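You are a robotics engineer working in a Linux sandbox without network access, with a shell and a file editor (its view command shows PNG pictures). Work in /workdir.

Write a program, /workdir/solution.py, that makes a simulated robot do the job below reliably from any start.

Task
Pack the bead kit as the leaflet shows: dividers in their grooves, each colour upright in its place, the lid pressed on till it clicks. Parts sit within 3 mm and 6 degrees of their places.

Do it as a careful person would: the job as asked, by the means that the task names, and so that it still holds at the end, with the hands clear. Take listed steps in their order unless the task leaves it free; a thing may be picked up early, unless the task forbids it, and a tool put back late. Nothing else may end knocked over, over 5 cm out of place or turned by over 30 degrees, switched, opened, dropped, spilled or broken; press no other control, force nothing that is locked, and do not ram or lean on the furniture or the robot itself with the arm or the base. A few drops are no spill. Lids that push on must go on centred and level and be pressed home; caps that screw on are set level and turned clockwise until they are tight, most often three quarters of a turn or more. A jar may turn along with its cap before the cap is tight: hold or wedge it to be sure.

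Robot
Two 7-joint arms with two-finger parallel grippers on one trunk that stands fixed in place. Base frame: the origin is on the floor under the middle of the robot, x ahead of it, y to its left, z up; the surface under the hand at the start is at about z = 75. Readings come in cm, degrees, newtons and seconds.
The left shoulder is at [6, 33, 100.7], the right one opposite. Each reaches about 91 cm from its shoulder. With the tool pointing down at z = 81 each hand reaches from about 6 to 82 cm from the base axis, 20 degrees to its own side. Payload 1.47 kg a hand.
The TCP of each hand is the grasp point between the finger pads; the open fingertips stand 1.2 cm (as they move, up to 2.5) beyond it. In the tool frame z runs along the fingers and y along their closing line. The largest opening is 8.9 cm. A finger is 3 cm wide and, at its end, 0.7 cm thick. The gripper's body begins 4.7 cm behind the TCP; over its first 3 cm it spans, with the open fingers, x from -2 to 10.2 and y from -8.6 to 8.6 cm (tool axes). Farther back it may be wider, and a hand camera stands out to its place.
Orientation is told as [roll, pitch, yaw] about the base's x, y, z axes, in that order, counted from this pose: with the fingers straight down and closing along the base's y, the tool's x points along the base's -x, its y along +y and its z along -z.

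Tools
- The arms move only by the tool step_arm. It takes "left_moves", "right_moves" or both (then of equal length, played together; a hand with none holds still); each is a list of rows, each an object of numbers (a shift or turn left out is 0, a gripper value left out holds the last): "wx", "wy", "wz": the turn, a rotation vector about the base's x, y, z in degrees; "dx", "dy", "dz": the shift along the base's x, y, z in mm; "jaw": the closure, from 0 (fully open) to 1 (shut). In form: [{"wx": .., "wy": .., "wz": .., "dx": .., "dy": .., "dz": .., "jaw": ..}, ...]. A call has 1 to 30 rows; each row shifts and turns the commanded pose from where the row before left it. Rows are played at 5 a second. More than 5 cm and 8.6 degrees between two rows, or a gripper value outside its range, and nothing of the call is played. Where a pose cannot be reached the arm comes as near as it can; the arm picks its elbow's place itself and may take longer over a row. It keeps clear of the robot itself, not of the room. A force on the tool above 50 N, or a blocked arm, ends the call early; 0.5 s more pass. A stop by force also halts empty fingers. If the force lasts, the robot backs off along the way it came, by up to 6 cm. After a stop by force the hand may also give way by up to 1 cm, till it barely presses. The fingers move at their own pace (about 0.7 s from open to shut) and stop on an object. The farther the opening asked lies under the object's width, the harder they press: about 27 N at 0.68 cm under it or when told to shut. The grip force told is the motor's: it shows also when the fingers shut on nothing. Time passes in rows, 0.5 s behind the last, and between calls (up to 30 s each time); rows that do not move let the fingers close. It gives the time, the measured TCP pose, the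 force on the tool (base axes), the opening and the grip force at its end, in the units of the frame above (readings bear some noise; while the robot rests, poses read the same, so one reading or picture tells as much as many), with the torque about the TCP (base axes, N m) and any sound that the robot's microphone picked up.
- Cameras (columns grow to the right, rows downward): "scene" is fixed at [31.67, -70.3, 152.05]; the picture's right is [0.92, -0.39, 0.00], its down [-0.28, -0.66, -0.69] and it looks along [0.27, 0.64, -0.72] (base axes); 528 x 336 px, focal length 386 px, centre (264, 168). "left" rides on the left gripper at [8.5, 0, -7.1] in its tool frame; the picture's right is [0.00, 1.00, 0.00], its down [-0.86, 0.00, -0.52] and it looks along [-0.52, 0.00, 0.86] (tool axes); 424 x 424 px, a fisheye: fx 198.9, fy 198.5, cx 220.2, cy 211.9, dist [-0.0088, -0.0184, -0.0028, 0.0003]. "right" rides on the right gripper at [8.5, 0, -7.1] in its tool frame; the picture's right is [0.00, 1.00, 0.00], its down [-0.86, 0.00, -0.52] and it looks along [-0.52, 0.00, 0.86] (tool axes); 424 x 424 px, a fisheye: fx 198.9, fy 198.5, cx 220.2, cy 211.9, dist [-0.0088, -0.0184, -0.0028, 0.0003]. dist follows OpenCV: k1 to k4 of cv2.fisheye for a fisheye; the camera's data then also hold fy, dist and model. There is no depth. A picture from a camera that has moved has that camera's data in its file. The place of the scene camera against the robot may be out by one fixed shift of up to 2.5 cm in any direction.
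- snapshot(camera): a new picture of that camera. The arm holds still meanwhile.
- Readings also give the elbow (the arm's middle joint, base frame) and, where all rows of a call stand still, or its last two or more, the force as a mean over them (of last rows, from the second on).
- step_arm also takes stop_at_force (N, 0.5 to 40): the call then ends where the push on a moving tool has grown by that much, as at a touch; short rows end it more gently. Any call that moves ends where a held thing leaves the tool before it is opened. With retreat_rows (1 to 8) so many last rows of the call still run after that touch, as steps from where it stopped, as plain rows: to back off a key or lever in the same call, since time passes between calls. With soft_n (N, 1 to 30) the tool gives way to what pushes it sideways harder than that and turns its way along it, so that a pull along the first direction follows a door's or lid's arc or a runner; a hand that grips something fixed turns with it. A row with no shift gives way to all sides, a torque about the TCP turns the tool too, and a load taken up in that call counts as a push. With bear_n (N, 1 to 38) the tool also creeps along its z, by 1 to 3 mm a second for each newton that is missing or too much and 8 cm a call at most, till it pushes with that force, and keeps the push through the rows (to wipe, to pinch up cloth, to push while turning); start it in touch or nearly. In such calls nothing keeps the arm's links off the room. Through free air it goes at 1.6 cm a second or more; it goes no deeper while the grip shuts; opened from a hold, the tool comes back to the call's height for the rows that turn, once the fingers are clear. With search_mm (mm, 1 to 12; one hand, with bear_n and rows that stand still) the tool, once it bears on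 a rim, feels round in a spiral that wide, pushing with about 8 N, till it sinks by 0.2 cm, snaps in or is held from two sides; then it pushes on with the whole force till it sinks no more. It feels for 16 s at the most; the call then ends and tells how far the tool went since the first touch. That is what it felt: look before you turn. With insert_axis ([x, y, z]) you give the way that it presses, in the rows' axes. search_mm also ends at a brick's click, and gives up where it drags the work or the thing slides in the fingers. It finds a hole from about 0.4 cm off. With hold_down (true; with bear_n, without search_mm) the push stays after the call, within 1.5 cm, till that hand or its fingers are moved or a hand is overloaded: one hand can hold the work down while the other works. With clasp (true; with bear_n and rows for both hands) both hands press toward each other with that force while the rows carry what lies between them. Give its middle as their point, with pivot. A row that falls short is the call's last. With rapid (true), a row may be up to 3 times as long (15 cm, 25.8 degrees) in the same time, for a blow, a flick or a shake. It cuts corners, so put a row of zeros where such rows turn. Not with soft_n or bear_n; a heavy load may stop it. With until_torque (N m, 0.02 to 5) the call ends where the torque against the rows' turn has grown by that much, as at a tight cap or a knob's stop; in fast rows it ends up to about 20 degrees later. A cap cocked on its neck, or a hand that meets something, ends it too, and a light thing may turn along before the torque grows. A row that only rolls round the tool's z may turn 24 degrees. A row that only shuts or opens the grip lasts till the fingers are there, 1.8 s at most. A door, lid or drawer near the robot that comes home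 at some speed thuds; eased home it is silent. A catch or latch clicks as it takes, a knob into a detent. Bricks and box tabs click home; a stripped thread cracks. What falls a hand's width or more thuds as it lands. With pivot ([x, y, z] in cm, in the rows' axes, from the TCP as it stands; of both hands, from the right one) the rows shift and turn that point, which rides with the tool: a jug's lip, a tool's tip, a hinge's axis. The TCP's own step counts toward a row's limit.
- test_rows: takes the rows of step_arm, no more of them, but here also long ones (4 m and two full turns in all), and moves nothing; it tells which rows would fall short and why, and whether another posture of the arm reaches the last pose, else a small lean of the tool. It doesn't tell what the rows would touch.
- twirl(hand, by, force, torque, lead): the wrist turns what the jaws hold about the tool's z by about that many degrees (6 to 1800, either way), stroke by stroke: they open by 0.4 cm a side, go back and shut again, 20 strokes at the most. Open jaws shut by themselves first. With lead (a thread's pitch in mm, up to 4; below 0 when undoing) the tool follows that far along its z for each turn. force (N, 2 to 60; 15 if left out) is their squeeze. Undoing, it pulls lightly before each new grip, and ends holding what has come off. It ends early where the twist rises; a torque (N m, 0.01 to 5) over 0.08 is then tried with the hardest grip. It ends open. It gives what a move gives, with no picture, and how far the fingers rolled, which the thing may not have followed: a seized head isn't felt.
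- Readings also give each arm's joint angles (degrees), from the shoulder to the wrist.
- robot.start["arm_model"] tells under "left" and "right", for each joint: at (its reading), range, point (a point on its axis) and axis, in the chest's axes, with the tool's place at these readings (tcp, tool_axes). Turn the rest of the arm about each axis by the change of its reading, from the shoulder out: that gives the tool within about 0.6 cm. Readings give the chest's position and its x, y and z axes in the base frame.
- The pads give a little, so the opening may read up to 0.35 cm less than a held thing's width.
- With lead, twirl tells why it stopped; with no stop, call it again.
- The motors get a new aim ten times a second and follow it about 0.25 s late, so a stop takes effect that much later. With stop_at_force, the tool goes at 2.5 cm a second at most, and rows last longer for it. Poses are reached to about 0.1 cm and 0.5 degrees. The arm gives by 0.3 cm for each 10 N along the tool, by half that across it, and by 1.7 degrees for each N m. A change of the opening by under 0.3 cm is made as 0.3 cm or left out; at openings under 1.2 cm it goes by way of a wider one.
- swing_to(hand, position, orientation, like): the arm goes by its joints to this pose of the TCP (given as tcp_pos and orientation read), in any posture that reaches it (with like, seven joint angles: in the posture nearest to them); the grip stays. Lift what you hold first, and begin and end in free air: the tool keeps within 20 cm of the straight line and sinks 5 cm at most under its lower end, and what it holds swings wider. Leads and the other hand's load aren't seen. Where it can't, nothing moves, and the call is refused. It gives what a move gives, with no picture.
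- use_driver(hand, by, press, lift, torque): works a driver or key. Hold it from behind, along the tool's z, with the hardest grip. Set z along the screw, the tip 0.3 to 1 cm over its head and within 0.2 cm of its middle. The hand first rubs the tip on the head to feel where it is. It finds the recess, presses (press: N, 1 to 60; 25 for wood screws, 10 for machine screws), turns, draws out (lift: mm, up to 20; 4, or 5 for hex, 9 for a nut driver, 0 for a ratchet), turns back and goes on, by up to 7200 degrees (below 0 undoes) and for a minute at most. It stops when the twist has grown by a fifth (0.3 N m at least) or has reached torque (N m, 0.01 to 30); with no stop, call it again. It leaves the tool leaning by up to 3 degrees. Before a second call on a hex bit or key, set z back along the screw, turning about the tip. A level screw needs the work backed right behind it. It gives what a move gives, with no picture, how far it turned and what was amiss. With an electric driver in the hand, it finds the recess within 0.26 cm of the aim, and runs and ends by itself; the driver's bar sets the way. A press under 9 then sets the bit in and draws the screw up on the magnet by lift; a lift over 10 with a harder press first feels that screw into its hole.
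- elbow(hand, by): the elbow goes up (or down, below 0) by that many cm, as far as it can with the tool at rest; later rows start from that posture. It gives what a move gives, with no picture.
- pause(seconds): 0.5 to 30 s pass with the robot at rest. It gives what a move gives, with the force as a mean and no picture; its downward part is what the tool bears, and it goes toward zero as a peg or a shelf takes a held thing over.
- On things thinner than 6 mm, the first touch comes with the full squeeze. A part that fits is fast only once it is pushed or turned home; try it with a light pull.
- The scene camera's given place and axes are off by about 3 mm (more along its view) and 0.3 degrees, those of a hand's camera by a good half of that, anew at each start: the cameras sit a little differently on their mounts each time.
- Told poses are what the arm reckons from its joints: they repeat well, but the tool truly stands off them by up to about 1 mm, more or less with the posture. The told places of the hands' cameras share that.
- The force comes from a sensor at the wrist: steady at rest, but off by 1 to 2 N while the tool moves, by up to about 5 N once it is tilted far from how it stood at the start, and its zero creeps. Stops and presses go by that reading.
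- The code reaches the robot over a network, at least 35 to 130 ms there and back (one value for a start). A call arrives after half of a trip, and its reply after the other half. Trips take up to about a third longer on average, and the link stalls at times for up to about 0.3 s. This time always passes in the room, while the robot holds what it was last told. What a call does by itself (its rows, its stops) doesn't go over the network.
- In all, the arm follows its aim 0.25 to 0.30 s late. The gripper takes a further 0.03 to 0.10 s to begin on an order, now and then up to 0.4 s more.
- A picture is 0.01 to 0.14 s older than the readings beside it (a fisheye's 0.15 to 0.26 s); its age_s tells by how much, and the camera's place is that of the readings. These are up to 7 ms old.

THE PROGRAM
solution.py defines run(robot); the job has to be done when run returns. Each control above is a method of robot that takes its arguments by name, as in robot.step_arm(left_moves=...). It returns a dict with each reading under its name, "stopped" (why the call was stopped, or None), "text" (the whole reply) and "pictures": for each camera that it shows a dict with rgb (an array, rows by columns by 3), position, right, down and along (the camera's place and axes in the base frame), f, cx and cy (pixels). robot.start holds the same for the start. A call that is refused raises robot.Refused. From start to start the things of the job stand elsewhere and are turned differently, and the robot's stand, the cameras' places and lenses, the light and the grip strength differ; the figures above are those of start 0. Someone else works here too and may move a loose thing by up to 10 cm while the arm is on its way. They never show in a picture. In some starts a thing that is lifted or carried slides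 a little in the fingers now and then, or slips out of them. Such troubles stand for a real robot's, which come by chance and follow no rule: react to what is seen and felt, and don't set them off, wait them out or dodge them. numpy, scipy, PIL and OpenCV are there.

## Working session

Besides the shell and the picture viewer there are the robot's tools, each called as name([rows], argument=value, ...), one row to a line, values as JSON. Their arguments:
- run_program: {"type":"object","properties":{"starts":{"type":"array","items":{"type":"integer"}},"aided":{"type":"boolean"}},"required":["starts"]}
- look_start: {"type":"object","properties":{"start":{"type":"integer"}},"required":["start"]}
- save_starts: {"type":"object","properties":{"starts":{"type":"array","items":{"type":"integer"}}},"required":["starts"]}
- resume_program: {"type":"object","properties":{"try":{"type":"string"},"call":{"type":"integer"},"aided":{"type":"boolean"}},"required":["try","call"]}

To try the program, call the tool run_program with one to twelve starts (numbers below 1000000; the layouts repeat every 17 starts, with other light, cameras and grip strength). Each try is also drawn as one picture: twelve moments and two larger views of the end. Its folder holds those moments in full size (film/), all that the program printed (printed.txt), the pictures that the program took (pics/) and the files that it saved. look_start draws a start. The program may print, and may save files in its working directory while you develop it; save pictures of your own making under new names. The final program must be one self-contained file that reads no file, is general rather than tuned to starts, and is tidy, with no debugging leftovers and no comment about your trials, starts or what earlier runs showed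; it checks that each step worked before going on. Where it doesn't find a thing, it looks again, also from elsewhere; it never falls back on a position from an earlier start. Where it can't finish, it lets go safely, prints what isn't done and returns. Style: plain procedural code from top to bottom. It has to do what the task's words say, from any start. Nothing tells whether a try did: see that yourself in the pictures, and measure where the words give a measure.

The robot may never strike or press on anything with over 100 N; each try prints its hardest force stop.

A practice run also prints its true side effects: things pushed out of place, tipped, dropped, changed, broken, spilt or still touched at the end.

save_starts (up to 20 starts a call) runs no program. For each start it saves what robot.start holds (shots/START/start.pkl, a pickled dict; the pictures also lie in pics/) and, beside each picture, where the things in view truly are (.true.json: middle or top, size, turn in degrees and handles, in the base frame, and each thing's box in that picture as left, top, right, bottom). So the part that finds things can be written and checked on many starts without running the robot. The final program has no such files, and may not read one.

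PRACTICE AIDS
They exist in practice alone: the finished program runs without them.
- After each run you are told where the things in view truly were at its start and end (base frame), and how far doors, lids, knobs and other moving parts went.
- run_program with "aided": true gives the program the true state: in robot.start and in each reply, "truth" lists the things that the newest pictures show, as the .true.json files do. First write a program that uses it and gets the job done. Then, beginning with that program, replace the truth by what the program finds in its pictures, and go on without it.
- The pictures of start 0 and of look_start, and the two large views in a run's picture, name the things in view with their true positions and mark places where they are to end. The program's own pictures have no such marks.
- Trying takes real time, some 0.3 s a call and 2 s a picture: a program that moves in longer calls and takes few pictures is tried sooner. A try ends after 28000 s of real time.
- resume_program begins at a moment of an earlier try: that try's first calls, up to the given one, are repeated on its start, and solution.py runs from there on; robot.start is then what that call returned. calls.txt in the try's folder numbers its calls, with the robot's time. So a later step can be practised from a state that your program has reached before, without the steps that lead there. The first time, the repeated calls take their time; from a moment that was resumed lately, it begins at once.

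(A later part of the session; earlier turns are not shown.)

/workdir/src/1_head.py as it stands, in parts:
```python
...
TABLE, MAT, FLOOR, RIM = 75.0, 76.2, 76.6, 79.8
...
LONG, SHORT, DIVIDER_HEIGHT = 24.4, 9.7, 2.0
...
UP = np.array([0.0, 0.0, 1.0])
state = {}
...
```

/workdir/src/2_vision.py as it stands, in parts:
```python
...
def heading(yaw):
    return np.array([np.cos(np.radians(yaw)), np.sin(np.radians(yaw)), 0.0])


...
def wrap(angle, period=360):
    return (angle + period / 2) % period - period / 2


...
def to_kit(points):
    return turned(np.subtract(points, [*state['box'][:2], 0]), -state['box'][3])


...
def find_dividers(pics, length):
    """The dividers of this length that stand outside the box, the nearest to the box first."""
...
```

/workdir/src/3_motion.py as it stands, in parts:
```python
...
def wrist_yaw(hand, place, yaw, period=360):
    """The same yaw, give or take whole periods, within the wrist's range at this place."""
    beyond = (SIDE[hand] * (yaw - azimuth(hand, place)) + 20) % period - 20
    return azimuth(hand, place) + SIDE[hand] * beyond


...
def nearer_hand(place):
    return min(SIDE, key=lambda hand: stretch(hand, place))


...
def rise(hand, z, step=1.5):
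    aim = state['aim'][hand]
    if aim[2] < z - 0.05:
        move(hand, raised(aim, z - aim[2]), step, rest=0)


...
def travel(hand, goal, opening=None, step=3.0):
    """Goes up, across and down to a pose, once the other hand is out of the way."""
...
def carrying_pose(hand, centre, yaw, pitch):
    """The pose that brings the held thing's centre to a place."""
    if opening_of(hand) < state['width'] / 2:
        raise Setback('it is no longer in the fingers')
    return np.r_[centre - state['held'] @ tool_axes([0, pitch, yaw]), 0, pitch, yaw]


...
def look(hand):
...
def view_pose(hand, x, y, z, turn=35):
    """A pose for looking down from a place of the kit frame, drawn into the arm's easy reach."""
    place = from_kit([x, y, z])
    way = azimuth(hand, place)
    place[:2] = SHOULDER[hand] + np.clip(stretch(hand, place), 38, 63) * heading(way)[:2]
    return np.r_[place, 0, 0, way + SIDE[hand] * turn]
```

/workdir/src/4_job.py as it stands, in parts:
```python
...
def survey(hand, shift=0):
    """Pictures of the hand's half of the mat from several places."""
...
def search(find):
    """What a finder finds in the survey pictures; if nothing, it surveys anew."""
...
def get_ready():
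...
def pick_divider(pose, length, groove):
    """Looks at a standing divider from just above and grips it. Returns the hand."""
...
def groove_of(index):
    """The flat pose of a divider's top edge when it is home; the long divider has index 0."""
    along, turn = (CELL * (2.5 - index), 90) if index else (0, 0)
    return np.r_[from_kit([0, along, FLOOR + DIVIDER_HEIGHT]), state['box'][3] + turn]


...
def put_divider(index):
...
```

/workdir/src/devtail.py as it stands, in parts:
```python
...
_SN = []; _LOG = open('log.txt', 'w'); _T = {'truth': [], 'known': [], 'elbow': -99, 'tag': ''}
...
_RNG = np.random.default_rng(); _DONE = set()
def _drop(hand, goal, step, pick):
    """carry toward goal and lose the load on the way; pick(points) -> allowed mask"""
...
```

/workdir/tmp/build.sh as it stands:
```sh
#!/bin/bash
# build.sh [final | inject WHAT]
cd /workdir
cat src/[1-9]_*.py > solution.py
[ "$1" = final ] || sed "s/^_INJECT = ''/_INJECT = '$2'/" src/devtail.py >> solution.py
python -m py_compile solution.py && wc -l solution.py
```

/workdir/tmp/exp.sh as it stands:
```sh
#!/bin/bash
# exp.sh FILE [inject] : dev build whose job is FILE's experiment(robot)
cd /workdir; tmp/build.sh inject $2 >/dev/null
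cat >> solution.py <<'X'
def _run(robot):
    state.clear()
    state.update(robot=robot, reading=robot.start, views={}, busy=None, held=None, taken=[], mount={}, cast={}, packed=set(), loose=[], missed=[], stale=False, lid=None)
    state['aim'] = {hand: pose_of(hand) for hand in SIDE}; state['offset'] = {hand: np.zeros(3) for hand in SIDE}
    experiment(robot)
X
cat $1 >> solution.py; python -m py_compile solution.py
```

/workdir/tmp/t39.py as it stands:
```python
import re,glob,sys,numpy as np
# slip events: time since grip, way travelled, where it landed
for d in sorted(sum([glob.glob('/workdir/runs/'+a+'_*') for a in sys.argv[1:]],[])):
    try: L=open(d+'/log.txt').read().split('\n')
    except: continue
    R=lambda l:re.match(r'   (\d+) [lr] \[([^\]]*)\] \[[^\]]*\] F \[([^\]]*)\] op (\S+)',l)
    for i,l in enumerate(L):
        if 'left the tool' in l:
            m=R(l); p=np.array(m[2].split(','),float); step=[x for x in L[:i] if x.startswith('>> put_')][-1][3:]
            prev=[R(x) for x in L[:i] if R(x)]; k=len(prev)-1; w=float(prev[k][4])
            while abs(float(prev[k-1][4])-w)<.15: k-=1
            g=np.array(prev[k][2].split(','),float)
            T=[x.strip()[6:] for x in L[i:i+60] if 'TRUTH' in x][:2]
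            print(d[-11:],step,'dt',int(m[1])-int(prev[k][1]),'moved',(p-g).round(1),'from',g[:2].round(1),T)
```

View /workdir/tmp/a.png

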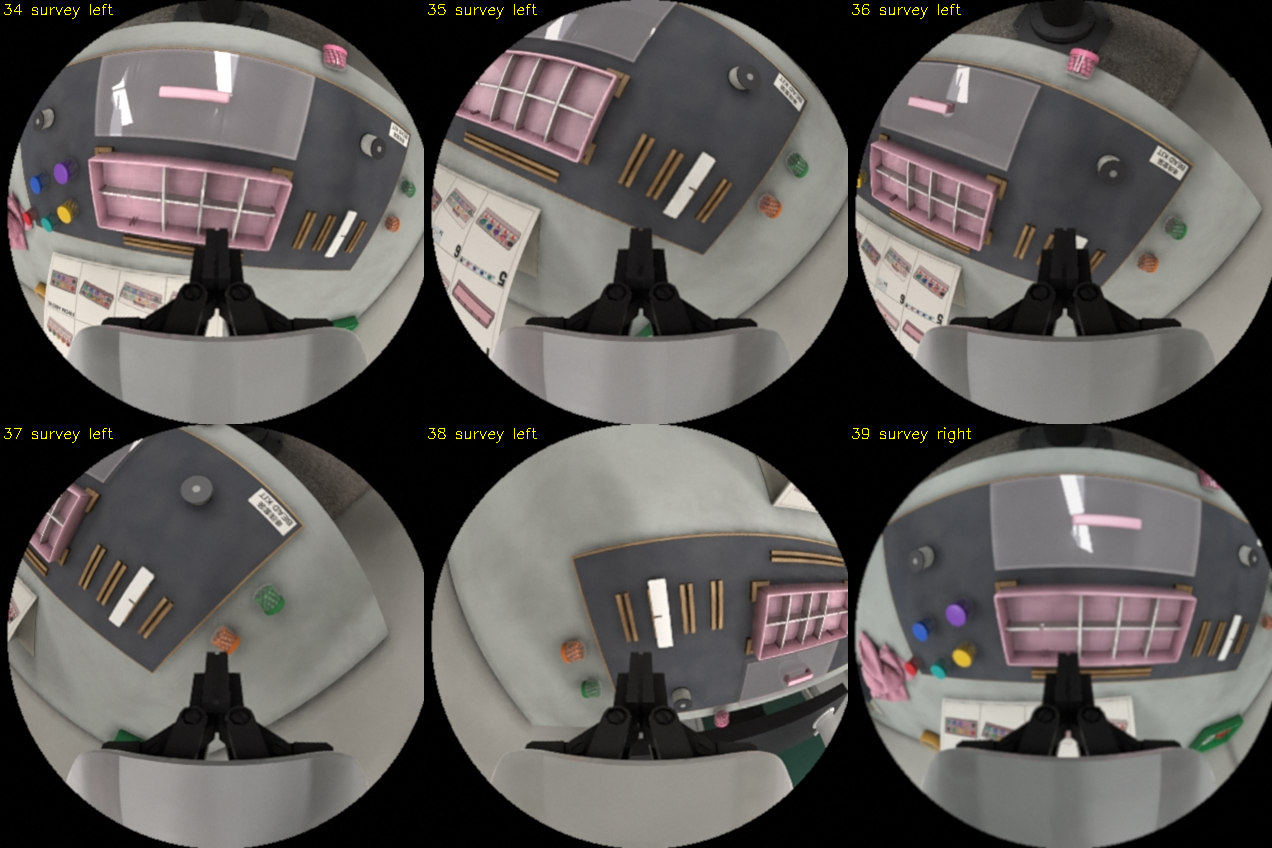

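```bash
cd /workdir/tmp; python t39.py 011 012 015 019 023 024 025 026 027 2>&1 | cut -c1-230
cat > e4.py <<'X'
def _plates():
    return [t for t in _SN[-1]['truth'] if 'divider' in t['name'] and (t['tilt'] > 3 or abs(t['centre'][2] - 77.6) > .2)]
def _dropdiv(index):
    length = SHORT if index else LONG
    pose = search(lambda pics: next((pose for pose in find_dividers(pics, length) if all(
        np.linalg.norm(pose[:2] - taken[:2]) > 1.5 for taken in state['taken'])), None))
    hand = pick_divider(pose, length, groove_of(index))
    _, _, _, _, pitch, yaw = state['aim'][hand]
    yaw += wrap(groove_of(index)[3] + 90 - yaw, 180)
    hover = carrying_pose(hand, groove_of(index)[:3] + (RIM - FLOOR + 1.7) * UP, yaw, pitch)
    rise(hand, hover[2], 1.0)
    with suppress(Setback): _drop(hand, hover, 2.0, lambda P: np.ones(len(P), bool))
    state['held'] = None; state['taken'].append(pose); taken = state['taken']
    survey('left'); state['taken'] = taken
    T = [t for s in _SN[-5:] for t in s['truth'] if 'divider' in t['name'] and (t['tilt'] > 3 or abs(t['centre'][2] - 77.6) > .2)]
    for c in {tuple(t['centre']) for t in T}:
        if c in _DONE: continue
        _DONE.add(c); t = [t for t in T if tuple(t['centre']) == c][0]; _T['tag'] = 'close'
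        print(index, to_kit(t['centre']).round(1), t['yaw'], t['tilt'], t['foot_top_z'])
        hand = nearer_hand(np.array(c))
        for side in (1, -1):
            p = to_kit(np.array(c) + side * 4 * heading(t['yaw'] + 90) + 4 * heading(t['yaw']))
            pose = view_pose(hand, p[0], p[1], 87); pose[5] = wrist_yaw(hand, pose, t['yaw'], 180)
            travel(hand, pose, opening=4.6); look(hand)
def experiment(robot):
    get_ready()
    if _RNG.random() < .3:
        _dropdiv(0); return
    put_divider(0)
    for index in range(1, 5):
        _dropdiv(index)
X
./exp.sh tmp/e4.py; echo ok
```

```text
012_start11 put_in_cell (left, {kind=green centre=[45.63 28.08 77.7 ] tilt=0 yaw=-5.89 gain=17.96 quality=0.91}, 3) dt 2 moved [ 3.6 -4.1  4.3] from [45.7 28.1] ['pony bead pack [46.0, 27.9, 77.7] -125.0 0', 'pony bead pack [66.4,
012_start11 put_in_cell (right, {kind=reel centre=[ 58.98 -23.49  77.7 ] tilt=0 yaw=8.46 gain=13.60 quality=1.35}, 4) dt 3 moved [ 4.2 13.8  4.5] from [ 58.9 -23.5] ['elastic cord reel [61.5, -14.6, 77.7] 130.0 0', 'elastic cord r
/015_start5 put_divider ((0, 7.35), 9.70) dt 1 moved [0.  0.  4.1] from [61.9 28.5] ['short divider [59.1, 17.3, 82.6] 0.0 0', 'short divider [59.0, 17.3, 77.6] 0.0 0']
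/015_start8 put_round (0) dt 6 moved [-24.3  16.    2. ] from [ 67.2 -30. ] ['pony bead pack [43.1, -14.0, 77.7] -108.0 0']
023_start17 put_divider (1) dt 1 moved [-0.  -0.   3.8] from [67.1  8.4] ['short divider [64.0, -2.6, 82.4] 0.0 0']
023_start17 put_round (1) dt 3 moved [-4.5 -8.6  4.6] from [56.4 25.2] ['pony bead pack [53.6, 19.8, 77.7] 125.0 0']
023_start30 put_round (8) dt 8 moved [-7.3  8.6  6.8] from [ 69.8 -29.7] ['pony bead pack [63.6, -21.1, 77.8] -87.0 90']
023_start33 put_divider (3) dt 1 moved [-0.1 -0.   3.9] from [57.  26.5] ['short divider [54.0, -2.4, 82.6] 0.0 0']
027_start22 put_round (3) dt 3 moved [ -3.3 -13.7   4.4] from [70.5 43.3] ['pony bead pack [68.4, 34.3, 77.7] 89.0 0']
027_start22 put_round (3) dt 1 moved [-0.1  0.   4.2] from [68.4 34.4] []
027_start25 put_divider (2) dt 1 moved [0.1 0.  4.2] from [62.  27.5] ['short divider [58.9, 7.3, 82.5] 0.0 0']
027_start25 put_divider (4) dt 3 moved [-0.7 -7.5  5.2] from [62.1 35.5] ['short divider [61.8, 31.0, 77.0] 0.0 90']
ok
```

run_program(starts=[34,35,36,37,38,39,40,41,42,47,48,49], aided=true)

```text
start 34: the program crashed; ended at 243 s after 181 calls; force stops 0; side effects: none; picture: runs/031_start34/film.png
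truly, at the start (base frame, cm): long divider middle [73.5, -10.0, 77.2], turned -90.0 degrees; short divider middle [67.0, 8.5, 77.2], turned 0.0 degrees; short divider middle [67.0, 12.5, 77.2], turned 0.0 degrees; short divider middle [67.0, 16.5, 77.2], turned 0.0 degrees; short divider middle [67.0, 20.5, 77.2], turned 0.0 degrees; pony bead pack middle [50.7, -33.2, 77.7], turned 13.0 degrees; pony bead pack middle [56.4, 25.3, 77.7], turned 141.0 degrees; pony bead pack middle [73.8, -25.7, 77.7], turned 146.0 degrees; pony bead pack middle [64.9, 27.6, 76.5], turned 128.0 degrees; elastic cord reel middle [52.5, -40.6, 77.7], turned 134.0 degrees; elastic cord reel middle [56.1, 13.7, 77.7], turned -167.0 degrees; pony bead pack middle [45.9, 20.1, 77.7], turned -163.0 degrees; pony bead pack middle [48.9, -26.4, 77.7], turned -17.0 degrees; pony bead pack middle [59.4, -32.9, 77.7], turned -128.0 degrees; pony bead pack middle [71.2, -33.1, 77.7], turned -84.0 degrees; bead kit lid middle [50.8, -10.0, 78.0], turned -90.0 degrees
truly, at the end (base frame, cm): long divider middle [64.1, -10.0, 77.6], turned -90.0 degrees; short divider middle [67.0, 9.7, 76.8], turned 0.0 degrees; short divider middle [66.2, 7.5, 77.2], turned 0.0 degrees; short divider middle [66.0, 6.8, 77.2], turned 0.0 degrees; short divider middle [67.0, 20.5, 77.2], turned 0.0 degrees; pony bead pack middle [50.7, -33.2, 77.7], turned 13.0 degrees; pony bead pack middle [56.4, 25.3, 77.7], turned 141.0 degrees; pony bead pack middle [73.8, -25.7, 77.7], turned 146.0 degrees; pony bead pack middle [64.9, 27.6, 76.5], turned 128.0 degrees; elastic cord reel middle [52.5, -40.6, 77.7], turned 134.0 degrees; elastic cord reel middle [56.1, 13.7, 77.7], turned -167.0 degrees; pony bead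 pack middle [45.9, 20.1, 77.7], turned -163.0 degrees; pony bead pack middle [48.9, -26.4, 77.7], turned -17.0 degrees; pony bead pack middle [59.4, -32.9, 77.7], turned -128.0 degrees; pony bead pack middle [71.2, -33.1, 77.7], turned -84.0 degrees; bead kit lid middle [50.8, -10.0, 78.0], turned -90.0 degrees
1 [ 2.9 22.5 77.2] 0.0 0 [76.2, 78.2]
1 [ 2.9 30.5 77.2] 0.0 0 [76.2, 78.2]
1 [ 2.9 26.5 77.2] 0.0 0 [76.2, 78.2]
1 [ 2.9 19.7 76.8] 0.0 121 [76.2, 77.4]
2 [ 2.1 17.5 77.2] 0.0 0 [76.2, 78.2]
3 [ 1.9 16.8 77.2] 0.0 0 [76.2, 78.2]
elbow 45.0 time 243 pics 52
Traceback (most recent call last):
  File "solution.py", line 1331, in run
    try: _run(_Proxy(robot))
         ~~~~^^^^^^^^^^^^^^^
  File "solution.py", line 1341, in _run
    experiment(robot)
    ~~~~~~~~~~^^^^^^^
  File "solution.py", line 1372, in experiment
    _dropdiv(index)
    ~~~~~~~~^^^^^^^
  File "solution.py", line 1348, in _dropdiv
    hand = pick_divider(pose, length, groove_of(index))
  File "solution.py", line 858, in pick_divider
    raise Setback('the divider is not where it was')
<run_path>.Setback: the divider is not where it was

start 35: the program ran to its end; ended at 298 s after 203 calls; force stops 0; side effects: none; picture: runs/031_start35/film.png
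truly, at the start (base frame, cm): long divider middle [63.5, -10.0, 77.2], turned -90.0 degrees; short divider middle [57.0, 8.5, 77.2], turned 0.0 degrees; short divider middle [57.0, 12.5, 77.2], turned 0.0 degrees; short divider middle [57.0, 16.5, 77.2], turned 0.0 degrees; short divider middle [57.0, 20.5, 77.2], turned 0.0 degrees; pony bead pack middle [40.1, -35.3, 77.7], turned -19.0 degrees; pony bead pack middle [34.7, 8.1, 77.7], turned -96.0 degrees; pony bead pack middle [48.8, -30.1, 77.7], turned 10.0 degrees; pony bead pack middle [55.1, 29.3, 76.6], turned -179.0 degrees; elastic cord reel middle [45.0, -41.3, 77.7], turned -145.0 degrees; elastic cord reel middle [48.6, 16.4, 77.7], turned -162.0 degrees; pony bead pack middle [42.8, 21.9, 77.7], turned 164.0 degrees; pony bead pack middle [40.2, -28.0, 77.7], turned 63.0 degrees; pony bead pack middle [63.4, -44.4, 77.7], turned 20.0 degrees; pony bead pack middle [66.3, -32.6, 77.7], turned -58.0 degrees; bead kit lid middle [40.8, -10.0, 78.0], turned -90.0 degrees
truly, at the end (base frame, cm): long divider middle [54.0, -9.9, 77.6], turned -90.0 degrees; short divider middle [54.5, -7.4, 78.6], turned -26.0 degrees; short divider middle [54.1, -10.8, 79.7], turned 0.0 degrees; short divider middle [57.0, 16.5, 77.2], turned 0.0 degrees; short divider middle [57.0, 20.5, 77.2], turned 0.0 degrees; pony bead pack middle [40.1, -35.3, 77.7], turned -19.0 degrees; pony bead pack middle [34.7, 8.1, 77.7], turned -96.0 degrees; pony bead pack middle [48.8, -30.1, 77.7], turned 10.0 degrees; pony bead pack middle [55.1, 29.3, 76.6], turned -179.0 degrees; elastic cord reel middle [45.0, -41.3, 77.7], turned -145.0 degrees; elastic cord reel middle [48.6, 16.4, 77.7], turned -162.0 degrees; pony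 bead pack middle [42.8, 21.9, 77.7], turned 164.0 degrees; pony bead pack middle [40.2, -28.0, 77.7], turned 63.0 degrees; pony bead pack middle [63.4, -44.4, 77.7], turned 20.0 degrees; pony bead pack middle [66.3, -32.6, 77.7], turned -58.0 degrees; bead kit lid middle [40.8, -10.0, 78.0], turned -90.0 degrees
1 [ 2.5 17.1 77.2] 0.0 0 [76.2, 78.2]
1 [ 3.  26.6 77.2] 0.0 0 [76.2, 78.2]
1 [ 3.  22.6 77.2] 0.0 0 [76.2, 78.2]
1 [ 2.9 30.6 77.2] 0.0 0 [76.2, 78.2]
2 [ 0.6  2.7 78.6] -25.0 81 [76.6, 80.6]
3 [ 2.7 20.3 77.2] 0.0 0 [76.2, 78.2]
4 [ 0.2 -0.7 79.7] 0.0 13 [77.6, 81.8]
elbow 44.7 time 298 pics 57

start 36: the program crashed; ended at 249 s after 174 calls; force stops 0; side effects: kit short is still touched; picture: runs/031_start36/film.png
truly, at the start (base frame, cm): long divider middle [63.5, 5.0, 77.2], turned -90.0 degrees; short divider middle [57.0, 23.5, 77.2], turned 0.0 degrees; short divider middle [57.0, 27.5, 77.2], turned 0.0 degrees; short divider middle [57.0, 31.5, 77.2], turned 0.0 degrees; short divider middle [57.0, 35.5, 77.2], turned 0.0 degrees; pony bead pack middle [60.4, -29.1, 77.7], turned 115.0 degrees; pony bead pack middle [35.8, 32.1, 77.7], turned 103.0 degrees; pony bead pack middle [57.2, -14.2, 77.7], turned 144.0 degrees; pony bead pack middle [36.5, 22.5, 77.7], turned -74.0 degrees; elastic cord reel middle [41.6, -26.8, 77.7], turned -21.0 degrees; elastic cord reel middle [55.8, 40.0, 77.7], turned -115.0 degrees; pony bead pack middle [64.6, 40.8, 77.7], turned 88.0 degrees; pony bead pack middle [40.2, -13.4, 77.7], turned 108.0 degrees; pony bead pack middle [52.1, -24.4, 77.7], turned 10.0 degrees; pony bead pack middle [65.1, -20.2, 77.7], turned -131.0 degrees; bead kit lid middle [40.8, 5.0, 78.0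], turned -90.0 degrees
truly, at the end (base frame, cm): long divider middle [54.1, 5.0, 77.6], turned -90.0 degrees; short divider middle [54.1, 14.4, 79.1], turned -10.0 degrees; short divider middle [56.5, 25.3, 76.3], turned 0.0 degrees; short divider middle [56.0, 21.7, 77.2], turned 0.0 degrees; short divider middle [57.0, 35.5, 77.2], turned 0.0 degrees; pony bead pack middle [60.4, -29.1, 77.7], turned 115.0 degrees; pony bead pack middle [57.2, -14.2, 77.7], turned 144.0 degrees; pony bead pack middle [36.5, 22.5, 77.7], turned -74.0 degrees; elastic cord reel middle [41.6, -26.8, 77.7], turned -21.0 degrees; elastic cord reel middle [55.8, 40.0, 77.7], turned -115.0 degrees; pony bead pack middle [64.6, 40.8, 77.7], turned 89.0 degrees; pony bead pack middle [40.2, -13.4, 77.7], turned 108.0 degrees; pony bead pack middle [52.1, -24.4, 77.7], turned 10.0 degrees; pony bead pack middle [65.1, -20.2, 77.7], turned -132.0 degrees; bead kit lid middle [40.8, 5.0, 78.0], turned -90.0 degrees; bead kit case middle [54.1, 5.0, 78.0], turned -90.0 degrees
1 [ 2.9 30.4 77.2] 0.0 0 [76.2, 78.2]
1 [ 2.9 22.4 77.2] 0.0 0 [76.2, 78.2]
1 [ 0.   9.3 79.1] -10.0 111 [78.3, 79.8]
1 [ 2.9 26.4 77.2] 0.0 0 [76.2, 78.2]
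2 [ 2.4 18.9 77.9] 0.0 0 [76.9, 78.9]
3 [ 1.9 16.5 77.2] 0.0 0 [76.2, 78.2]
elbow 35.4 time 249 pics 50
Traceback (most recent call last):
  File "solution.py", line 1331, in run
    try: _run(_Proxy(robot))
         ~~~~^^^^^^^^^^^^^^^
  File "solution.py", line 1341, in _run
    experiment(robot)
    ~~~~~~~~~~^^^^^^^
  File "solution.py", line 1372, in experiment
    _dropdiv(index)
    ~~~~~~~~^^^^^^^
  File "solution.py", line 1348, in _dropdiv
    hand = pick_divider(pose, length, groove_of(index))
  File "solution.py", line 866, in pick_divider
    grip(hand, pose[:3], 0.1, 0.5)
    ~~~~^^^^^^^^^^^^^^^^^^^^^^^^^^
  File "solution.py", line 702, in grip
    raise Setback('the fingers missed it')
<run_path>.Setback: the fingers missed it

start 37: the program ran to its end; ended at 257 s after 190 calls; force stops 0; side effects: none; picture: runs/031_start37/film.png
truly, at the start (base frame, cm): long divider middle [68.5, -5.0, 77.2], turned -90.0 degrees; short divider middle [62.0, 13.5, 77.2], turned 0.0 degrees; short divider middle [62.0, 17.5, 77.2], turned 0.0 degrees; short divider middle [62.0, 21.5, 77.2], turned 0.0 degrees; short divider middle [62.0, 25.5, 77.2], turned 0.0 degrees; pony bead pack middle [66.8, -36.2, 77.7], turned 179.0 degrees; pony bead pack middle [47.3, 27.0, 77.7], turned 19.0 degrees; pony bead pack middle [68.6, -24.0, 77.7], turned 93.0 degrees; pony bead pack middle [45.2, 14.5, 77.7], turned -58.0 degrees; elastic cord reel middle [50.1, -36.6, 77.7], turned 146.0 degrees; elastic cord reel middle [66.4, 33.4, 76.5], turned -115.0 degrees; pony bead pack middle [54.4, 34.7, 76.6], turned 173.0 degrees; pony bead pack middle [62.5, -24.7, 77.7], turned 97.0 degrees; pony bead pack middle [43.0, -30.6, 77.7],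 turned 36.0 degrees; pony bead pack middle [75.0, -32.4, 76.5], turned -104.0 degrees; bead kit lid middle [45.8, -5.0, 78.0], turned -90.0 degrees
truly, at the end (base frame, cm): long divider middle [59.0, -4.9, 77.6], turned -90.0 degrees; short divider middle [61.8, 12.8, 77.9], turned 0.0 degrees; short divider middle [56.0, -2.7, 76.7], turned -80.0 degrees; short divider middle [60.7, 8.5, 77.2], turned 0.0 degrees; short divider middle [61.9, 24.3, 77.2], turned 0.0 degrees; pony bead pack middle [66.8, -36.2, 77.7], turned 179.0 degrees; pony bead pack middle [47.3, 27.0, 77.7], turned 19.0 degrees; pony bead pack middle [68.6, -24.0, 77.7], turned 93.0 degrees; pony bead pack middle [45.2, 14.5, 77.7], turned -58.0 degrees; elastic cord reel middle [50.1, -36.6, 77.7], turned 146.0 degrees; elastic cord reel middle [66.4, 33.4, 76.5], turned -115.0 degrees; pony bead pack middle [54.4, 34.7, 76.6], turned 173.0 degrees; pony bead pack middle [62.5, -24.7, 77.7], turned 97.0 degrees; pony bead pack middle [43.0, -30.6, 77.7], turned 36.0 degrees; pony bead pack middle [75.0, -32.4, 76.5], turned -104.0 degrees; bead kit lid middle [45.8, -5.0, 78.0], turned -90.0 degrees
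1 [ 2.9 22.3 77.2] 0.0 0 [76.2, 78.2]
1 [ 2.8 17.6 77.9] 0.0 0 [76.9, 78.9]
1 [ 2.9 30.3 77.2] 0.0 0 [76.2, 78.2]
1 [ 2.9 26.3 77.2] 0.0 0 [76.2, 78.2]
2 [-3.   2.1 76.7] -80.0 90 [76.6, 76.8]
3 [ 1.7 13.3 77.2] 0.0 0 [76.2, 78.2]
4 [ 2.8 29.1 77.2] 0.0 0 [76.2, 78.2]
elbow 41.7 time 257 pics 57

start 38: the program ran to its end; ended at 292 s after 215 calls; force stops 0; side effects: none; picture: runs/031_start38/film.png
truly, at the start (base frame, cm): long divider middle [58.5, -10.0, 77.2], turned -90.0 degrees; short divider middle [52.0, 8.5, 77.2], turned 0.0 degrees; short divider middle [52.0, 12.5, 77.2], turned 0.0 degrees; short divider middle [52.0, 16.5, 77.2], turned 0.0 degrees; short divider middle [52.0, 20.5, 77.2], turned 0.0 degrees; pony bead pack middle [32.6, -35.7, 77.7], turned -39.0 degrees; pony bead pack middle [47.0, 28.2, 76.5], turned -28.0 degrees; pony bead pack middle [56.3, -27.0, 77.7], turned -80.0 degrees; pony bead pack middle [43.1, 8.8, 77.7], turned 150.0 degrees; elastic cord reel middle [37.5, -41.8, 77.7], turned 15.0 degrees; elastic cord reel middle [64.8, 22.8, 76.6], turned 92.0 degrees; pony bead pack middle [36.0, 13.5, 77.7], turned 28.0 degrees; pony bead pack middle [48.0, -29.2, 77.7], turned -32.0 degrees; pony bead pack middle [40.1, -50.1, 76.6], turned -4.0 degrees; pony bead pack middle [64.1, -39.2, 76.5], turned 45.0 degrees; bead kit lid middle [35.8, -10.0, 78.0], turned -90.0 degrees
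truly, at the end (base frame, cm): long divider middle [48.9, -9.9, 77.6], turned -90.0 degrees; short divider middle [51.6, -2.6, 76.7], turned -75.0 degrees; short divider middle [45.5, -8.0, 76.7], turned -85.0 degrees; short divider middle [48.6, -1.0, 78.6], turned -15.0 degrees; short divider middle [49.0, -10.4, 79.7], turned 2.0 degrees; pony bead pack middle [32.6, -35.7, 77.7], turned -39.0 degrees; pony bead pack middle [47.0, 28.2, 76.5], turned -28.0 degrees; pony bead pack middle [56.3, -27.0, 77.7], turned -80.0 degrees; pony bead pack middle [43.1, 8.8, 77.7], turned 150.0 degrees; elastic cord reel middle [37.5, -41.8, 77.7], turned 15.0 degrees; elastic cord reel middle [64.8, 22.8, 76.6], turned 92.0 degrees; pony bead pack middle [36.0, 13.5, 77.7], turned 28.0 degrees; pony bead pack middle [48.0, -29.2, 77.7], turned -32.0 degrees; pony bead pack middle [40.1, -50.1, 76.6], turned -4.0 degrees; pony bead pack middle [64.1, -39.2, 76.5], turned 45.0 degrees; bead kit lid middle [35.8, -10.0, 78.0], turned -90.0 degrees
1 [ 2.9 22.8 77.2] 0.0 0 [76.2, 78.2]
1 [-0.   8.1 79.7] -2.0 13 [77.6, 81.7]
1 [ 2.9 30.8 77.2] 0.0 0 [76.2, 78.2]
1 [ 2.9 26.8 77.2] 0.0 0 [76.2, 78.2]
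2 [ 2.6  7.7 76.7] -75.0 90 [76.6, 76.8]
2 [-3.5  2.2 76.7] -85.0 90 [76.6, 76.8]
3 [-0.2  9.2 78.7] -14.0 94 [77.3, 80.2]
4 [-0.4  9.2 78.6] -15.0 92 [76.6, 80.7]
4 [ 0.  -0.2 79.7] 2.0 19 [77.2, 82.2]
elbow 46.2 time 292 pics 61

start 39: the program ran to its end; ended at 285 s after 203 calls; force stops 0; side effects: none; picture: runs/031_start39/film.png
truly, at the start (base frame, cm): long divider middle [68.5, 10.0, 77.2], turned -90.0 degrees; short divider middle [62.0, 28.5, 77.2], turned 0.0 degrees; short divider middle [62.0, 32.5, 77.2], turned 0.0 degrees; short divider middle [62.0, 36.5, 77.2], turned 0.0 degrees; short divider middle [62.0, 40.5, 77.2], turned 0.0 degrees; pony bead pack middle [39.8, -9.3, 77.7], turned 61.0 degrees; pony bead pack middle [40.8, 26.4, 77.7], turned -139.0 degrees; pony bead pack middle [59.3, -6.4, 77.7], turned 155.0 degrees; pony bead pack middle [70.6, 43.2, 77.7], turned 104.0 degrees; elastic cord reel middle [73.2, -20.9, 77.0], turned 116.0 degrees; elastic cord reel middle [43.1, 32.8, 77.7], turned -32.0 degrees; pony bead pack middle [51.0, 48.0, 76.5], turned 117.0 degrees; pony bead pack middle [46.5, -7.2, 77.7], turned 134.0 degrees; pony bead pack middle [46.7, -22.4, 77.7], turned 165.0 degrees; pony bead pack middle [69.1, -14.4, 77.7], turned 38.0 degrees; bead kit lid middle [45.8, 10.0, 78.0], turned -90.0 degrees
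truly, at the end (base frame, cm): long divider middle [59.1, 10.0, 77.6], turned -90.0 degrees; short divider middle [56.0, 16.4, 76.7], turned -85.0 degrees; short divider middle [59.1, 19.3, 79.6], turned -8.0 degrees; short divider middle [59.1, 10.4, 79.7], turned 2.0 degrees; short divider middle [62.0, 40.5, 77.2], turned 0.0 degrees; pony bead pack middle [39.8, -9.3, 77.7], turned 61.0 degrees; pony bead pack middle [40.8, 26.4, 77.7], turned -139.0 degrees; pony bead pack middle [53.6, -11.9, 77.7], turned 154.0 degrees; pony bead pack middle [70.6, 43.2, 77.7], turned 104.0 degrees; elastic cord reel middle [73.2, -20.9, 77.0], turned 117.0 degrees; elastic cord reel middle [43.1, 32.8, 77.7], turned -32.0 degrees; pony bead pack middle [51.0, 48.0, 76.5], turned 117.0 degrees; pony bead pack middle [46.5, -7.2, 77.7], turned 134.0 degrees; pony bead pack middle [46.7, -22.4, 77.7], turned 165.0 degrees; pony bead pack middle [69.1, -14.4, 77.7], turned 38.0 degrees; bead kit lid middle [45.8, 10.0, 78.0], turned -90.0 degrees
1 [ 3.  26.5 77.2] 0.0 0 [76.2, 78.2]
1 [-3.   6.4 76.7] -85.0 90 [76.6, 76.8]
1 [ 3.  30.5 77.2] 0.0 0 [76.2, 78.2]
1 [ 3.  22.5 77.2] 0.0 0 [76.2, 78.2]
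2 [ 1.9 15.3 77.2] 0.0 0 [76.2, 78.2]
3 [ 0.1  9.3 79.6] -8.0 11 [77.8, 81.5]
4 [ 0.1  0.4 79.7] 2.0 13 [77.6, 81.7]
elbow 49.6 time 285 pics 57

start 40: the program ran to its end; ended at 147 s after 105 calls; force stops 0; side effects: none; picture: runs/031_start40/film.png
truly, at the start (base frame, cm): long divider middle [58.5, 10.0, 77.2], turned -90.0 degrees; short divider middle [52.0, 28.5, 77.2], turned 0.0 degrees; short divider middle [52.0, 32.5, 77.2], turned 0.0 degrees; short divider middle [52.0, 36.5, 77.2], turned 0.0 degrees; short divider middle [52.0, 40.5, 77.2], turned 0.0 degrees; pony bead pack middle [44.0, -27.9, 76.5], turned -51.0 degrees; pony bead pack middle [61.1, 43.7, 77.7], turned -71.0 degrees; pony bead pack middle [50.9, -8.7, 77.7], turned -112.0 degrees; pony bead pack middle [29.7, 35.1, 77.7], turned -69.0 degrees; elastic cord reel middle [54.1, -24.7, 77.7], turned 103.0 degrees; elastic cord reel middle [42.6, 43.6, 77.7], turned 122.0 degrees; pony bead pack middle [33.3, 43.3, 77.7], turned 125.0 degrees; pony bead pack middle [41.6, -6.7, 77.7], turned -54.0 degrees; pony bead pack middle [41.8, -18.3, 77.7], turned -45.0 degrees; pony bead pack middle [60.8, -13.9, 77.7], turned -153.0 degrees; bead kit lid middle [35.8, 10.0, 78.0], turned -90.0 degrees
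truly, at the end (base frame, cm): long divider middle [55.8, 10.0, 77.2], turned -90.0 degrees; short divider middle [52.0, 28.5, 77.2], turned 0.0 degrees; short divider middle [52.0, 32.5, 77.2], turned 0.0 degrees; short divider middle [52.0, 36.5, 77.2], turned 0.0 degrees; short divider middle [52.0, 40.5, 77.2], turned 0.0 degrees; pony bead pack middle [44.0, -27.9, 76.5], turned -51.0 degrees; pony bead pack middle [61.1, 43.7, 77.7], turned -71.0 degrees; pony bead pack middle [50.9, -8.7, 77.7], turned -113.0 degrees; elastic cord reel middle [54.1, -24.7, 77.7], turned 103.0 degrees; elastic cord reel middle [42.6, 43.6, 77.7], turned 122.0 degrees; pony bead pack middle [41.6, -6.7, 77.7], turned -54.0 degrees; pony bead pack middle [41.8, -18.3, 77.7], turned -45.0 degrees; pony bead pack middle [60.8, -13.9, 77.7], turned -153.0 degrees; bead kit lid middle [35.8, 10.0, 78.0], turned -90.0 degrees; bead kit case middle [49.0, 10.0, 78.0], turned -90.0 degrees; pink t-shirt middle [62.5, -43.8, 77.6], its own corners (two of the hem, then the upper outer ends) [[57.0, -46.1, 75.6], [59.5, -41.4, 75.2], [63.4, -47.2, 75.1], [62.3, -29.2, 75.7]], the middle of its top edge [66.4, -40.0, 75.2], 20% lying open
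0 [ 2.9 30.5 77.2] 0.0 0 [76.2, 78.2]
0 [ 2.9 26.5 77.2] 0.0 0 [76.2, 78.2]
0 [ 6.9  0.  77.2] -90.0 0 [76.2, 78.2]
0 [ 2.9 22.5 77.2] 0.0 0 [76.2, 78.2]
0 [ 2.9 18.5 77.2] 0.0 0 [76.2, 78.2]
elbow 37.4 time 147 pics 33

start 41: the program ran to its end; ended at 263 s after 196 calls; force stops 0; side effects: none; picture: runs/031_start41/film.png
truly, at the start (base frame, cm): long divider middle [63.5, 0.0, 77.2], turned -90.0 degrees; short divider middle [57.0, 18.5, 77.2], turned 0.0 degrees; short divider middle [57.0, 22.5, 77.2], turned 0.0 degrees; short divider middle [57.0, 26.5, 77.2], turned 0.0 degrees; short divider middle [57.0, 30.5, 77.2], turned 0.0 degrees; pony bead pack middle [47.3, -32.6, 77.7], turned 147.0 degrees; pony bead pack middle [39.4, 16.4, 77.7], turned 16.0 degrees; pony bead pack middle [59.4, -19.9, 77.7], turned 149.0 degrees; pony bead pack middle [36.4, 21.7, 77.7], turned -161.0 degrees; elastic cord reel middle [41.0, -27.3, 77.7], turned 66.0 degrees; elastic cord reel middle [37.5, 33.1, 77.7], turned -111.0 degrees; pony bead pack middle [70.1, 30.3, 76.6], turned -95.0 degrees; pony bead pack middle [50.7, -16.4, 77.7], turned -52.0 degrees; pony bead pack middle [61.8, -33.5, 77.7], turned -154.0 degrees; pony bead pack middle [66.3, -15.5, 77.7], turned -105.0 degrees; bead kit lid middle [40.8, 0.0, 78.0], turned -90.0 degrees
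truly, at the end (base frame, cm): long divider middle [54.0, 0.1, 77.6], turned -90.0 degrees; short divider middle [56.8, 16.5, 76.3], turned 0.0 degrees; short divider middle [56.2, 17.9, 77.9], turned 0.0 degrees; short divider middle [53.6, 10.3, 78.6], turned 0.0 degrees; short divider middle [54.0, 0.1, 79.7], turned 0.0 degrees; pony bead pack middle [47.3, -32.6, 77.7], turned 147.0 degrees; pony bead pack middle [39.4, 16.4, 77.7], turned 16.0 degrees; pony bead pack middle [59.4, -19.9, 77.7], turned 149.0 degrees; pony bead pack middle [36.4, 21.7, 77.7], turned -161.0 degrees; elastic cord reel middle [41.0, -27.3, 77.7], turned 66.0 degrees; elastic cord reel middle [37.5, 33.1, 77.7], turned -111.0 degrees; pony bead pack middle [70.1, 30.3, 76.6], turned -95.0 degrees; pony bead pack middle [50.7, -16.4, 77.7], turned -52.0 degrees; pony bead pack middle [61.8, -33.5, 77.7], turned -154.0 degrees; pony bead pack middle [66.3, -15.5, 77.7], turned -105.0 degrees; bead kit lid middle [40.8, 0.0, 78.0], turned -90.0 degrees
1 [ 3.  26.3 77.2] 0.0 0 [76.2, 78.2]
1 [ 3.  22.3 77.2] 0.0 0 [76.2, 78.2]
1 [ 2.8 16.3 76.3] 0.0 90 [76.2, 76.4]
1 [ 3.  30.3 77.2] 0.0 0 [76.2, 78.2]
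2 [ 2.2 17.7 77.9] 0.0 0 [76.9, 78.9]
3 [-0.4 10.1 78.6] 0.0 90 [76.6, 80.6]
4 [ 0.1 -0.1 79.7] 0.0 13 [77.6, 81.7]
elbow 36.5 time 263 pics 57

start 42: the program ran to its end; ended at 275 s after 206 calls; force stops 0; side effects: none; picture: runs/031_start42/film.png
truly, at the start (base frame, cm): long divider middle [68.5, 5.0, 77.2], turned -90.0 degrees; short divider middle [62.0, 23.5, 77.2], turned 0.0 degrees; short divider middle [62.0, 27.5, 77.2], turned 0.0 degrees; short divider middle [62.0, 31.5, 77.2], turned 0.0 degrees; short divider middle [62.0, 35.5, 77.2], turned 0.0 degrees; pony bead pack middle [67.4, -30.0, 77.7], turned -136.0 degrees; pony bead pack middle [58.0, 44.8, 76.6], turned 2.0 degrees; pony bead pack middle [63.8, -15.4, 77.7], turned 169.0 degrees; pony bead pack middle [49.7, 44.7, 76.6], turned 177.0 degrees; elastic cord reel middle [48.0, -19.2, 77.7], turned -93.0 degrees; elastic cord reel middle [45.9, 29.4, 77.7], turned -56.0 degrees; pony bead pack middle [35.9, 20.7, 76.6], turned 95.0 degrees; pony bead pack middle [56.5, -14.1, 77.7], turned 171.0 degrees; pony bead pack middle [59.0, -22.3, 77.7], turned -74.0 degrees; pony bead pack middle [67.3, -22.0, 77.7], turned 96.0 degrees; bead kit lid middle [45.8, 5.0, 78.0], turned -90.0 degrees
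truly, at the end (base frame, cm): long divider middle [59.0, 5.0, 77.6], turned -90.0 degrees; short divider middle [61.7, 12.4, 76.7], turned -75.0 degrees; short divider middle [56.6, 12.3, 76.7], turned 74.0 degrees; short divider middle [60.6, 17.7, 78.1], turned 0.0 degrees; short divider middle [61.2, 25.5, 77.2], turned 0.0 degrees; pony bead pack middle [67.4, -30.0, 77.7], turned -136.0 degrees; pony bead pack middle [58.0, 44.8, 76.6], turned 2.0 degrees; pony bead pack middle [63.8, -15.4, 77.7], turned 170.0 degrees; pony bead pack middle [49.7, 44.7, 76.6], turned 177.0 degrees; elastic cord reel middle [48.0, -19.2, 77.7], turned -93.0 degrees; elastic cord reel middle [45.9, 29.4, 77.7], turned -56.0 degrees; pony bead pack middle [56.5, -14.1, 77.7], turned 171.0 degrees; pony bead pack middle [59.0, -22.3, 77.7], turned -74.0 degrees; pony bead pack middle [67.3, -22.0, 77.7], turned 96.0 degrees; bead kit lid middle [45.8, 5.0, 78.0], turned -90.0 degrees; bead kit case middle [59.0, 5.0, 78.0], turned -90.0 degrees
1 [ 3.1 22.5 77.2] 0.0 0 [76.2, 78.2]
1 [ 0.9  5.7 78.4] -39.0 76 [76.6, 80.3]
1 [ 3.1 30.5 77.2] 0.0 0 [76.2, 78.2]
1 [ 3.1 26.5 77.2] 0.0 0 [76.2, 78.2]
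2 [-2.3  7.3 76.7] 74.0 90 [76.6, 76.8]
2 [ 2.8  7.4 76.7] -75.0 90 [76.6, 76.8]
3 [ 1.7 12.7 78.1] 0.0 0 [77.1, 79.1]
4 [ 2.3 20.5 77.2] 0.0 0 [76.2, 78.2]
elbow 41.6 time 274 pics 59

start 47: the program ran to its end; ended at 260 s after 193 calls; force stops 0; side effects: none; picture: runs/031_start47/film.png
truly, at the start (base frame, cm): long divider middle [63.5, 0.0, 77.2], turned -90.0 degrees; short divider middle [57.0, 18.5, 77.2], turned 0.0 degrees; short divider middle [57.0, 22.5, 77.2], turned 0.0 degrees; short divider middle [57.0, 26.5, 77.2], turned 0.0 degrees; short divider middle [57.0, 30.5, 77.2], turned 0.0 degrees; pony bead pack middle [61.2, -34.6, 77.7], turned -8.0 degrees; pony bead pack middle [41.0, 30.9, 77.7], turned -107.0 degrees; pony bead pack middle [62.5, -18.8, 77.7], turned 13.0 degrees; pony bead pack middle [39.3, 18.9, 77.7], turned 75.0 degrees; elastic cord reel middle [46.0, -35.5, 77.7], turned -33.0 degrees; elastic cord reel middle [49.3, 34.5, 77.7], turned 162.0 degrees; pony bead pack middle [64.0, 34.4, 77.7], turned 152.0 degrees; pony bead pack middle [51.0, -17.2, 77.7], turned 51.0 degrees; pony bead pack middle [70.0, -29.8, 76.6], turned 92.0 degrees; pony bead pack middle [59.7, -28.7, 77.7], turned -75.0 degrees; bead kit lid middle [40.8, 0.0, 78.0], turned -90.0 degrees
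truly, at the end (base frame, cm): long divider middle [54.0, 0.1, 77.6], turned -90.0 degrees; short divider middle [56.7, 16.4, 76.3], turned 0.0 degrees; short divider middle [56.2, 18.1, 77.9], turned 0.0 degrees; short divider middle [54.0, 4.6, 78.6], turned 0.0 degrees; short divider middle [56.5, 25.2, 77.2], turned 0.0 degrees; pony bead pack middle [61.2, -34.6, 77.7], turned -8.0 degrees; pony bead pack middle [41.0, 30.9, 77.7], turned -107.0 degrees; pony bead pack middle [62.5, -18.8, 77.7], turned 13.0 degrees; pony bead pack middle [39.3, 18.9, 77.7], turned 75.0 degrees; elastic cord reel middle [46.0, -35.5, 77.7], turned -33.0 degrees; elastic cord reel middle [49.3, 34.5, 77.7], turned 162.0 degrees; pony bead pack middle [64.0, 34.4, 77.7], turned 152.0 degrees; pony bead pack middle [51.0, -17.2, 77.7], turned 51.0 degrees; pony bead pack middle [70.0, -29.8, 76.6], turned 92.0 degrees; pony bead pack middle [59.7, -28.7, 77.7], turned -75.0 degrees; bead kit lid middle [40.8, 0.0, 78.0], turned -90.0 degrees
1 [ 3.1 26.5 77.2] 0.0 0 [76.2, 78.2]
1 [ 3.1 22.5 77.2] 0.0 0 [76.2, 78.2]
1 [ 3.2 30.5 77.2] 0.0 0 [76.2, 78.2]
1 [ 2.8 16.4 76.3] 0.0 90 [76.2, 76.4]
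2 [ 2.3 18.1 77.9] 0.0 0 [76.9, 78.9]
3 [ 0.1  4.6 78.6] 0.0 0 [77.6, 79.6]
4 [ 2.6 25.2 77.2] 0.0 0 [76.2, 78.2]
elbow 37.0 time 260 pics 57

start 48: the program ran to its end; ended at 109 s after 81 calls; force stops 0; side effects: none; picture: runs/031_start48/film.png
truly, at the start (base frame, cm): long divider middle [63.5, -5.0, 77.2], turned -90.0 degrees; short divider middle [57.0, 13.5, 77.2], turned 0.0 degrees; short divider middle [57.0, 17.5, 77.2], turned 0.0 degrees; short divider middle [57.0, 21.5, 77.2], turned 0.0 degrees; short divider middle [57.0, 25.5, 77.2], turned 0.0 degrees; pony bead pack middle [49.6, -36.3, 77.7], turned 159.0 degrees; pony bead pack middle [31.2, 26.1, 76.6], turned 92.0 degrees; pony bead pack middle [54.3, -21.8, 77.7], turned -164.0 degrees; pony bead pack middle [40.2, 14.3, 77.7], turned 18.0 degrees; elastic cord reel middle [59.5, -38.0, 77.7], turned -87.0 degrees; elastic cord reel middle [48.2, 32.7, 77.0], turned -58.0 degrees; pony bead pack middle [42.4, 23.4, 77.7], turned 173.0 degrees; pony bead pack middle [43.8, -21.4, 77.7], turned -146.0 degrees; pony bead pack middle [42.0, -31.6, 77.7], turned -127.0 degrees; pony bead pack middle [62.5, -32.5, 77.7], turned 88.0 degrees; bead kit lid middle [40.8, -5.0, 78.0], turned -90.0 degrees
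truly, at the end (base frame, cm): long divider middle [57.2, -5.0, 77.6], turned -90.0 degrees; short divider middle [57.0, 13.5, 77.2], turned 0.0 degrees; short divider middle [57.0, 17.5, 77.2], turned 0.0 degrees; short divider middle [57.0, 21.5, 77.2], turned 0.0 degrees; short divider middle [57.0, 25.5, 77.2], turned 0.0 degrees; pony bead pack middle [49.6, -36.3, 77.7], turned 159.0 degrees; pony bead pack middle [31.2, 26.1, 76.6], turned 92.0 degrees; pony bead pack middle [54.3, -21.8, 77.7], turned -164.0 degrees; pony bead pack middle [40.2, 14.3, 77.7], turned 18.0 degrees; elastic cord reel middle [59.5, -38.0, 77.7], turned -87.0 degrees; elastic cord reel middle [48.2, 32.7, 77.0], turned -58.0 degrees; pony bead pack middle [42.4, 23.4, 77.7], turned 173.0 degrees; pony bead pack middle [43.8, -21.4, 77.7], turned -146.0 degrees; pony bead pack middle [42.0, -31.6, 77.7], turned -127.0 degrees; pony bead pack middle [62.5, -32.5, 77.7], turned 88.0 degrees; bead kit lid middle [40.8, -5.0, 78.0], turned -90.0 degrees
0 [ 2.9 26.4 77.2] 0.0 0 [76.2, 78.2]
0 [ 2.9 18.4 77.2] 0.0 0 [76.2, 78.2]
0 [ 2.9 22.4 77.2] 0.0 0 [76.2, 78.2]
0 [ 2.9 30.4 77.2] 0.0 0 [76.2, 78.2]
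elbow 38.5 time 108 pics 31

start 49: the program ran to its end; ended at 259 s after 190 calls; force stops 0; side effects: none; picture: runs/031_start49/film.png
truly, at the start (base frame, cm): long divider middle [68.5, 0.0, 77.2], turned -90.0 degrees; short divider middle [62.0, 18.5, 77.2], turned 0.0 degrees; short divider middle [62.0, 22.5, 77.2], turned 0.0 degrees; short divider middle [62.0, 26.5, 77.2], turned 0.0 degrees; short divider middle [62.0, 30.5, 77.2], turned 0.0 degrees; pony bead pack middle [43.5, -24.7, 77.7], turned 130.0 degrees; pony bead pack middle [37.8, 26.3, 77.0], turned 66.0 degrees; pony bead pack middle [62.7, -15.9, 77.7], turned -172.0 degrees; pony bead pack middle [58.6, 37.7, 76.5], turned 79.0 degrees; elastic cord reel middle [59.9, -23.5, 77.7], turned -72.0 degrees; elastic cord reel middle [37.8, 17.3, 77.0], turned -140.0 degrees; pony bead pack middle [48.8, 19.5, 77.7], turned 38.0 degrees; pony bead pack middle [42.8, -19.0, 77.7], turned 17.0 degrees; pony bead pack middle [54.6, -34.3, 77.7], turned 45.0 degrees; pony bead pack middle [74.0, -26.2, 76.5], turned 106.0 degrees; bead kit lid middle [45.8, 0.0, 78.0], turned -90.0 degrees
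truly, at the end (base frame, cm): long divider middle [59.1, 0.1, 77.6], turned -90.0 degrees; short divider middle [60.7, 13.8, 77.2], turned 0.0 degrees; short divider middle [61.5, 19.4, 77.2], turned 0.0 degrees; short divider middle [56.0, 1.4, 76.7], turned -80.0 degrees; short divider middle [61.5, 25.2, 76.8], turned 0.0 degrees; pony bead pack middle [43.5, -24.7, 77.7], turned 130.0 degrees; pony bead pack middle [37.8, 26.3, 77.0], turned 65.0 degrees; pony bead pack middle [62.7, -15.9, 77.7], turned -172.0 degrees; pony bead pack middle [58.6, 37.7, 76.5], turned 79.0 degrees; elastic cord reel middle [59.9, -23.5, 77.7], turned -72.0 degrees; elastic cord reel middle [37.8, 17.3, 77.0], turned -140.0 degrees; pony bead pack middle [48.8, 19.5, 77.7], turned 38.0 degrees; pony bead pack middle [42.8, -19.0, 77.7], turned 17.0 degrees; pony bead pack middle [54.6, -34.3, 77.7], turned 45.0 degrees; pony bead pack middle [74.0, -26.2, 76.5], turned 106.0 degrees; bead kit lid middle [45.8, 0.0, 78.0], turned -90.0 degrees
1 [ 3.  30.3 77.2] 0.0 0 [76.2, 78.2]
1 [ 3.  22.3 77.2] 0.0 0 [76.2, 78.2]
1 [ 1.7 13.6 77.2] 0.0 0 [76.2, 78.2]
1 [ 3.  26.3 77.2] 0.0 0 [76.2, 78.2]
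2 [ 2.5 19.2 77.2] 0.0 0 [76.2, 78.2]
3 [-3.1  1.2 76.7] -80.0 90 [76.6, 76.8]
4 [ 2.5 25.  76.8] 0.0 64 [76.2, 77.3]
elbow 37.5 time 259 pics 57
```

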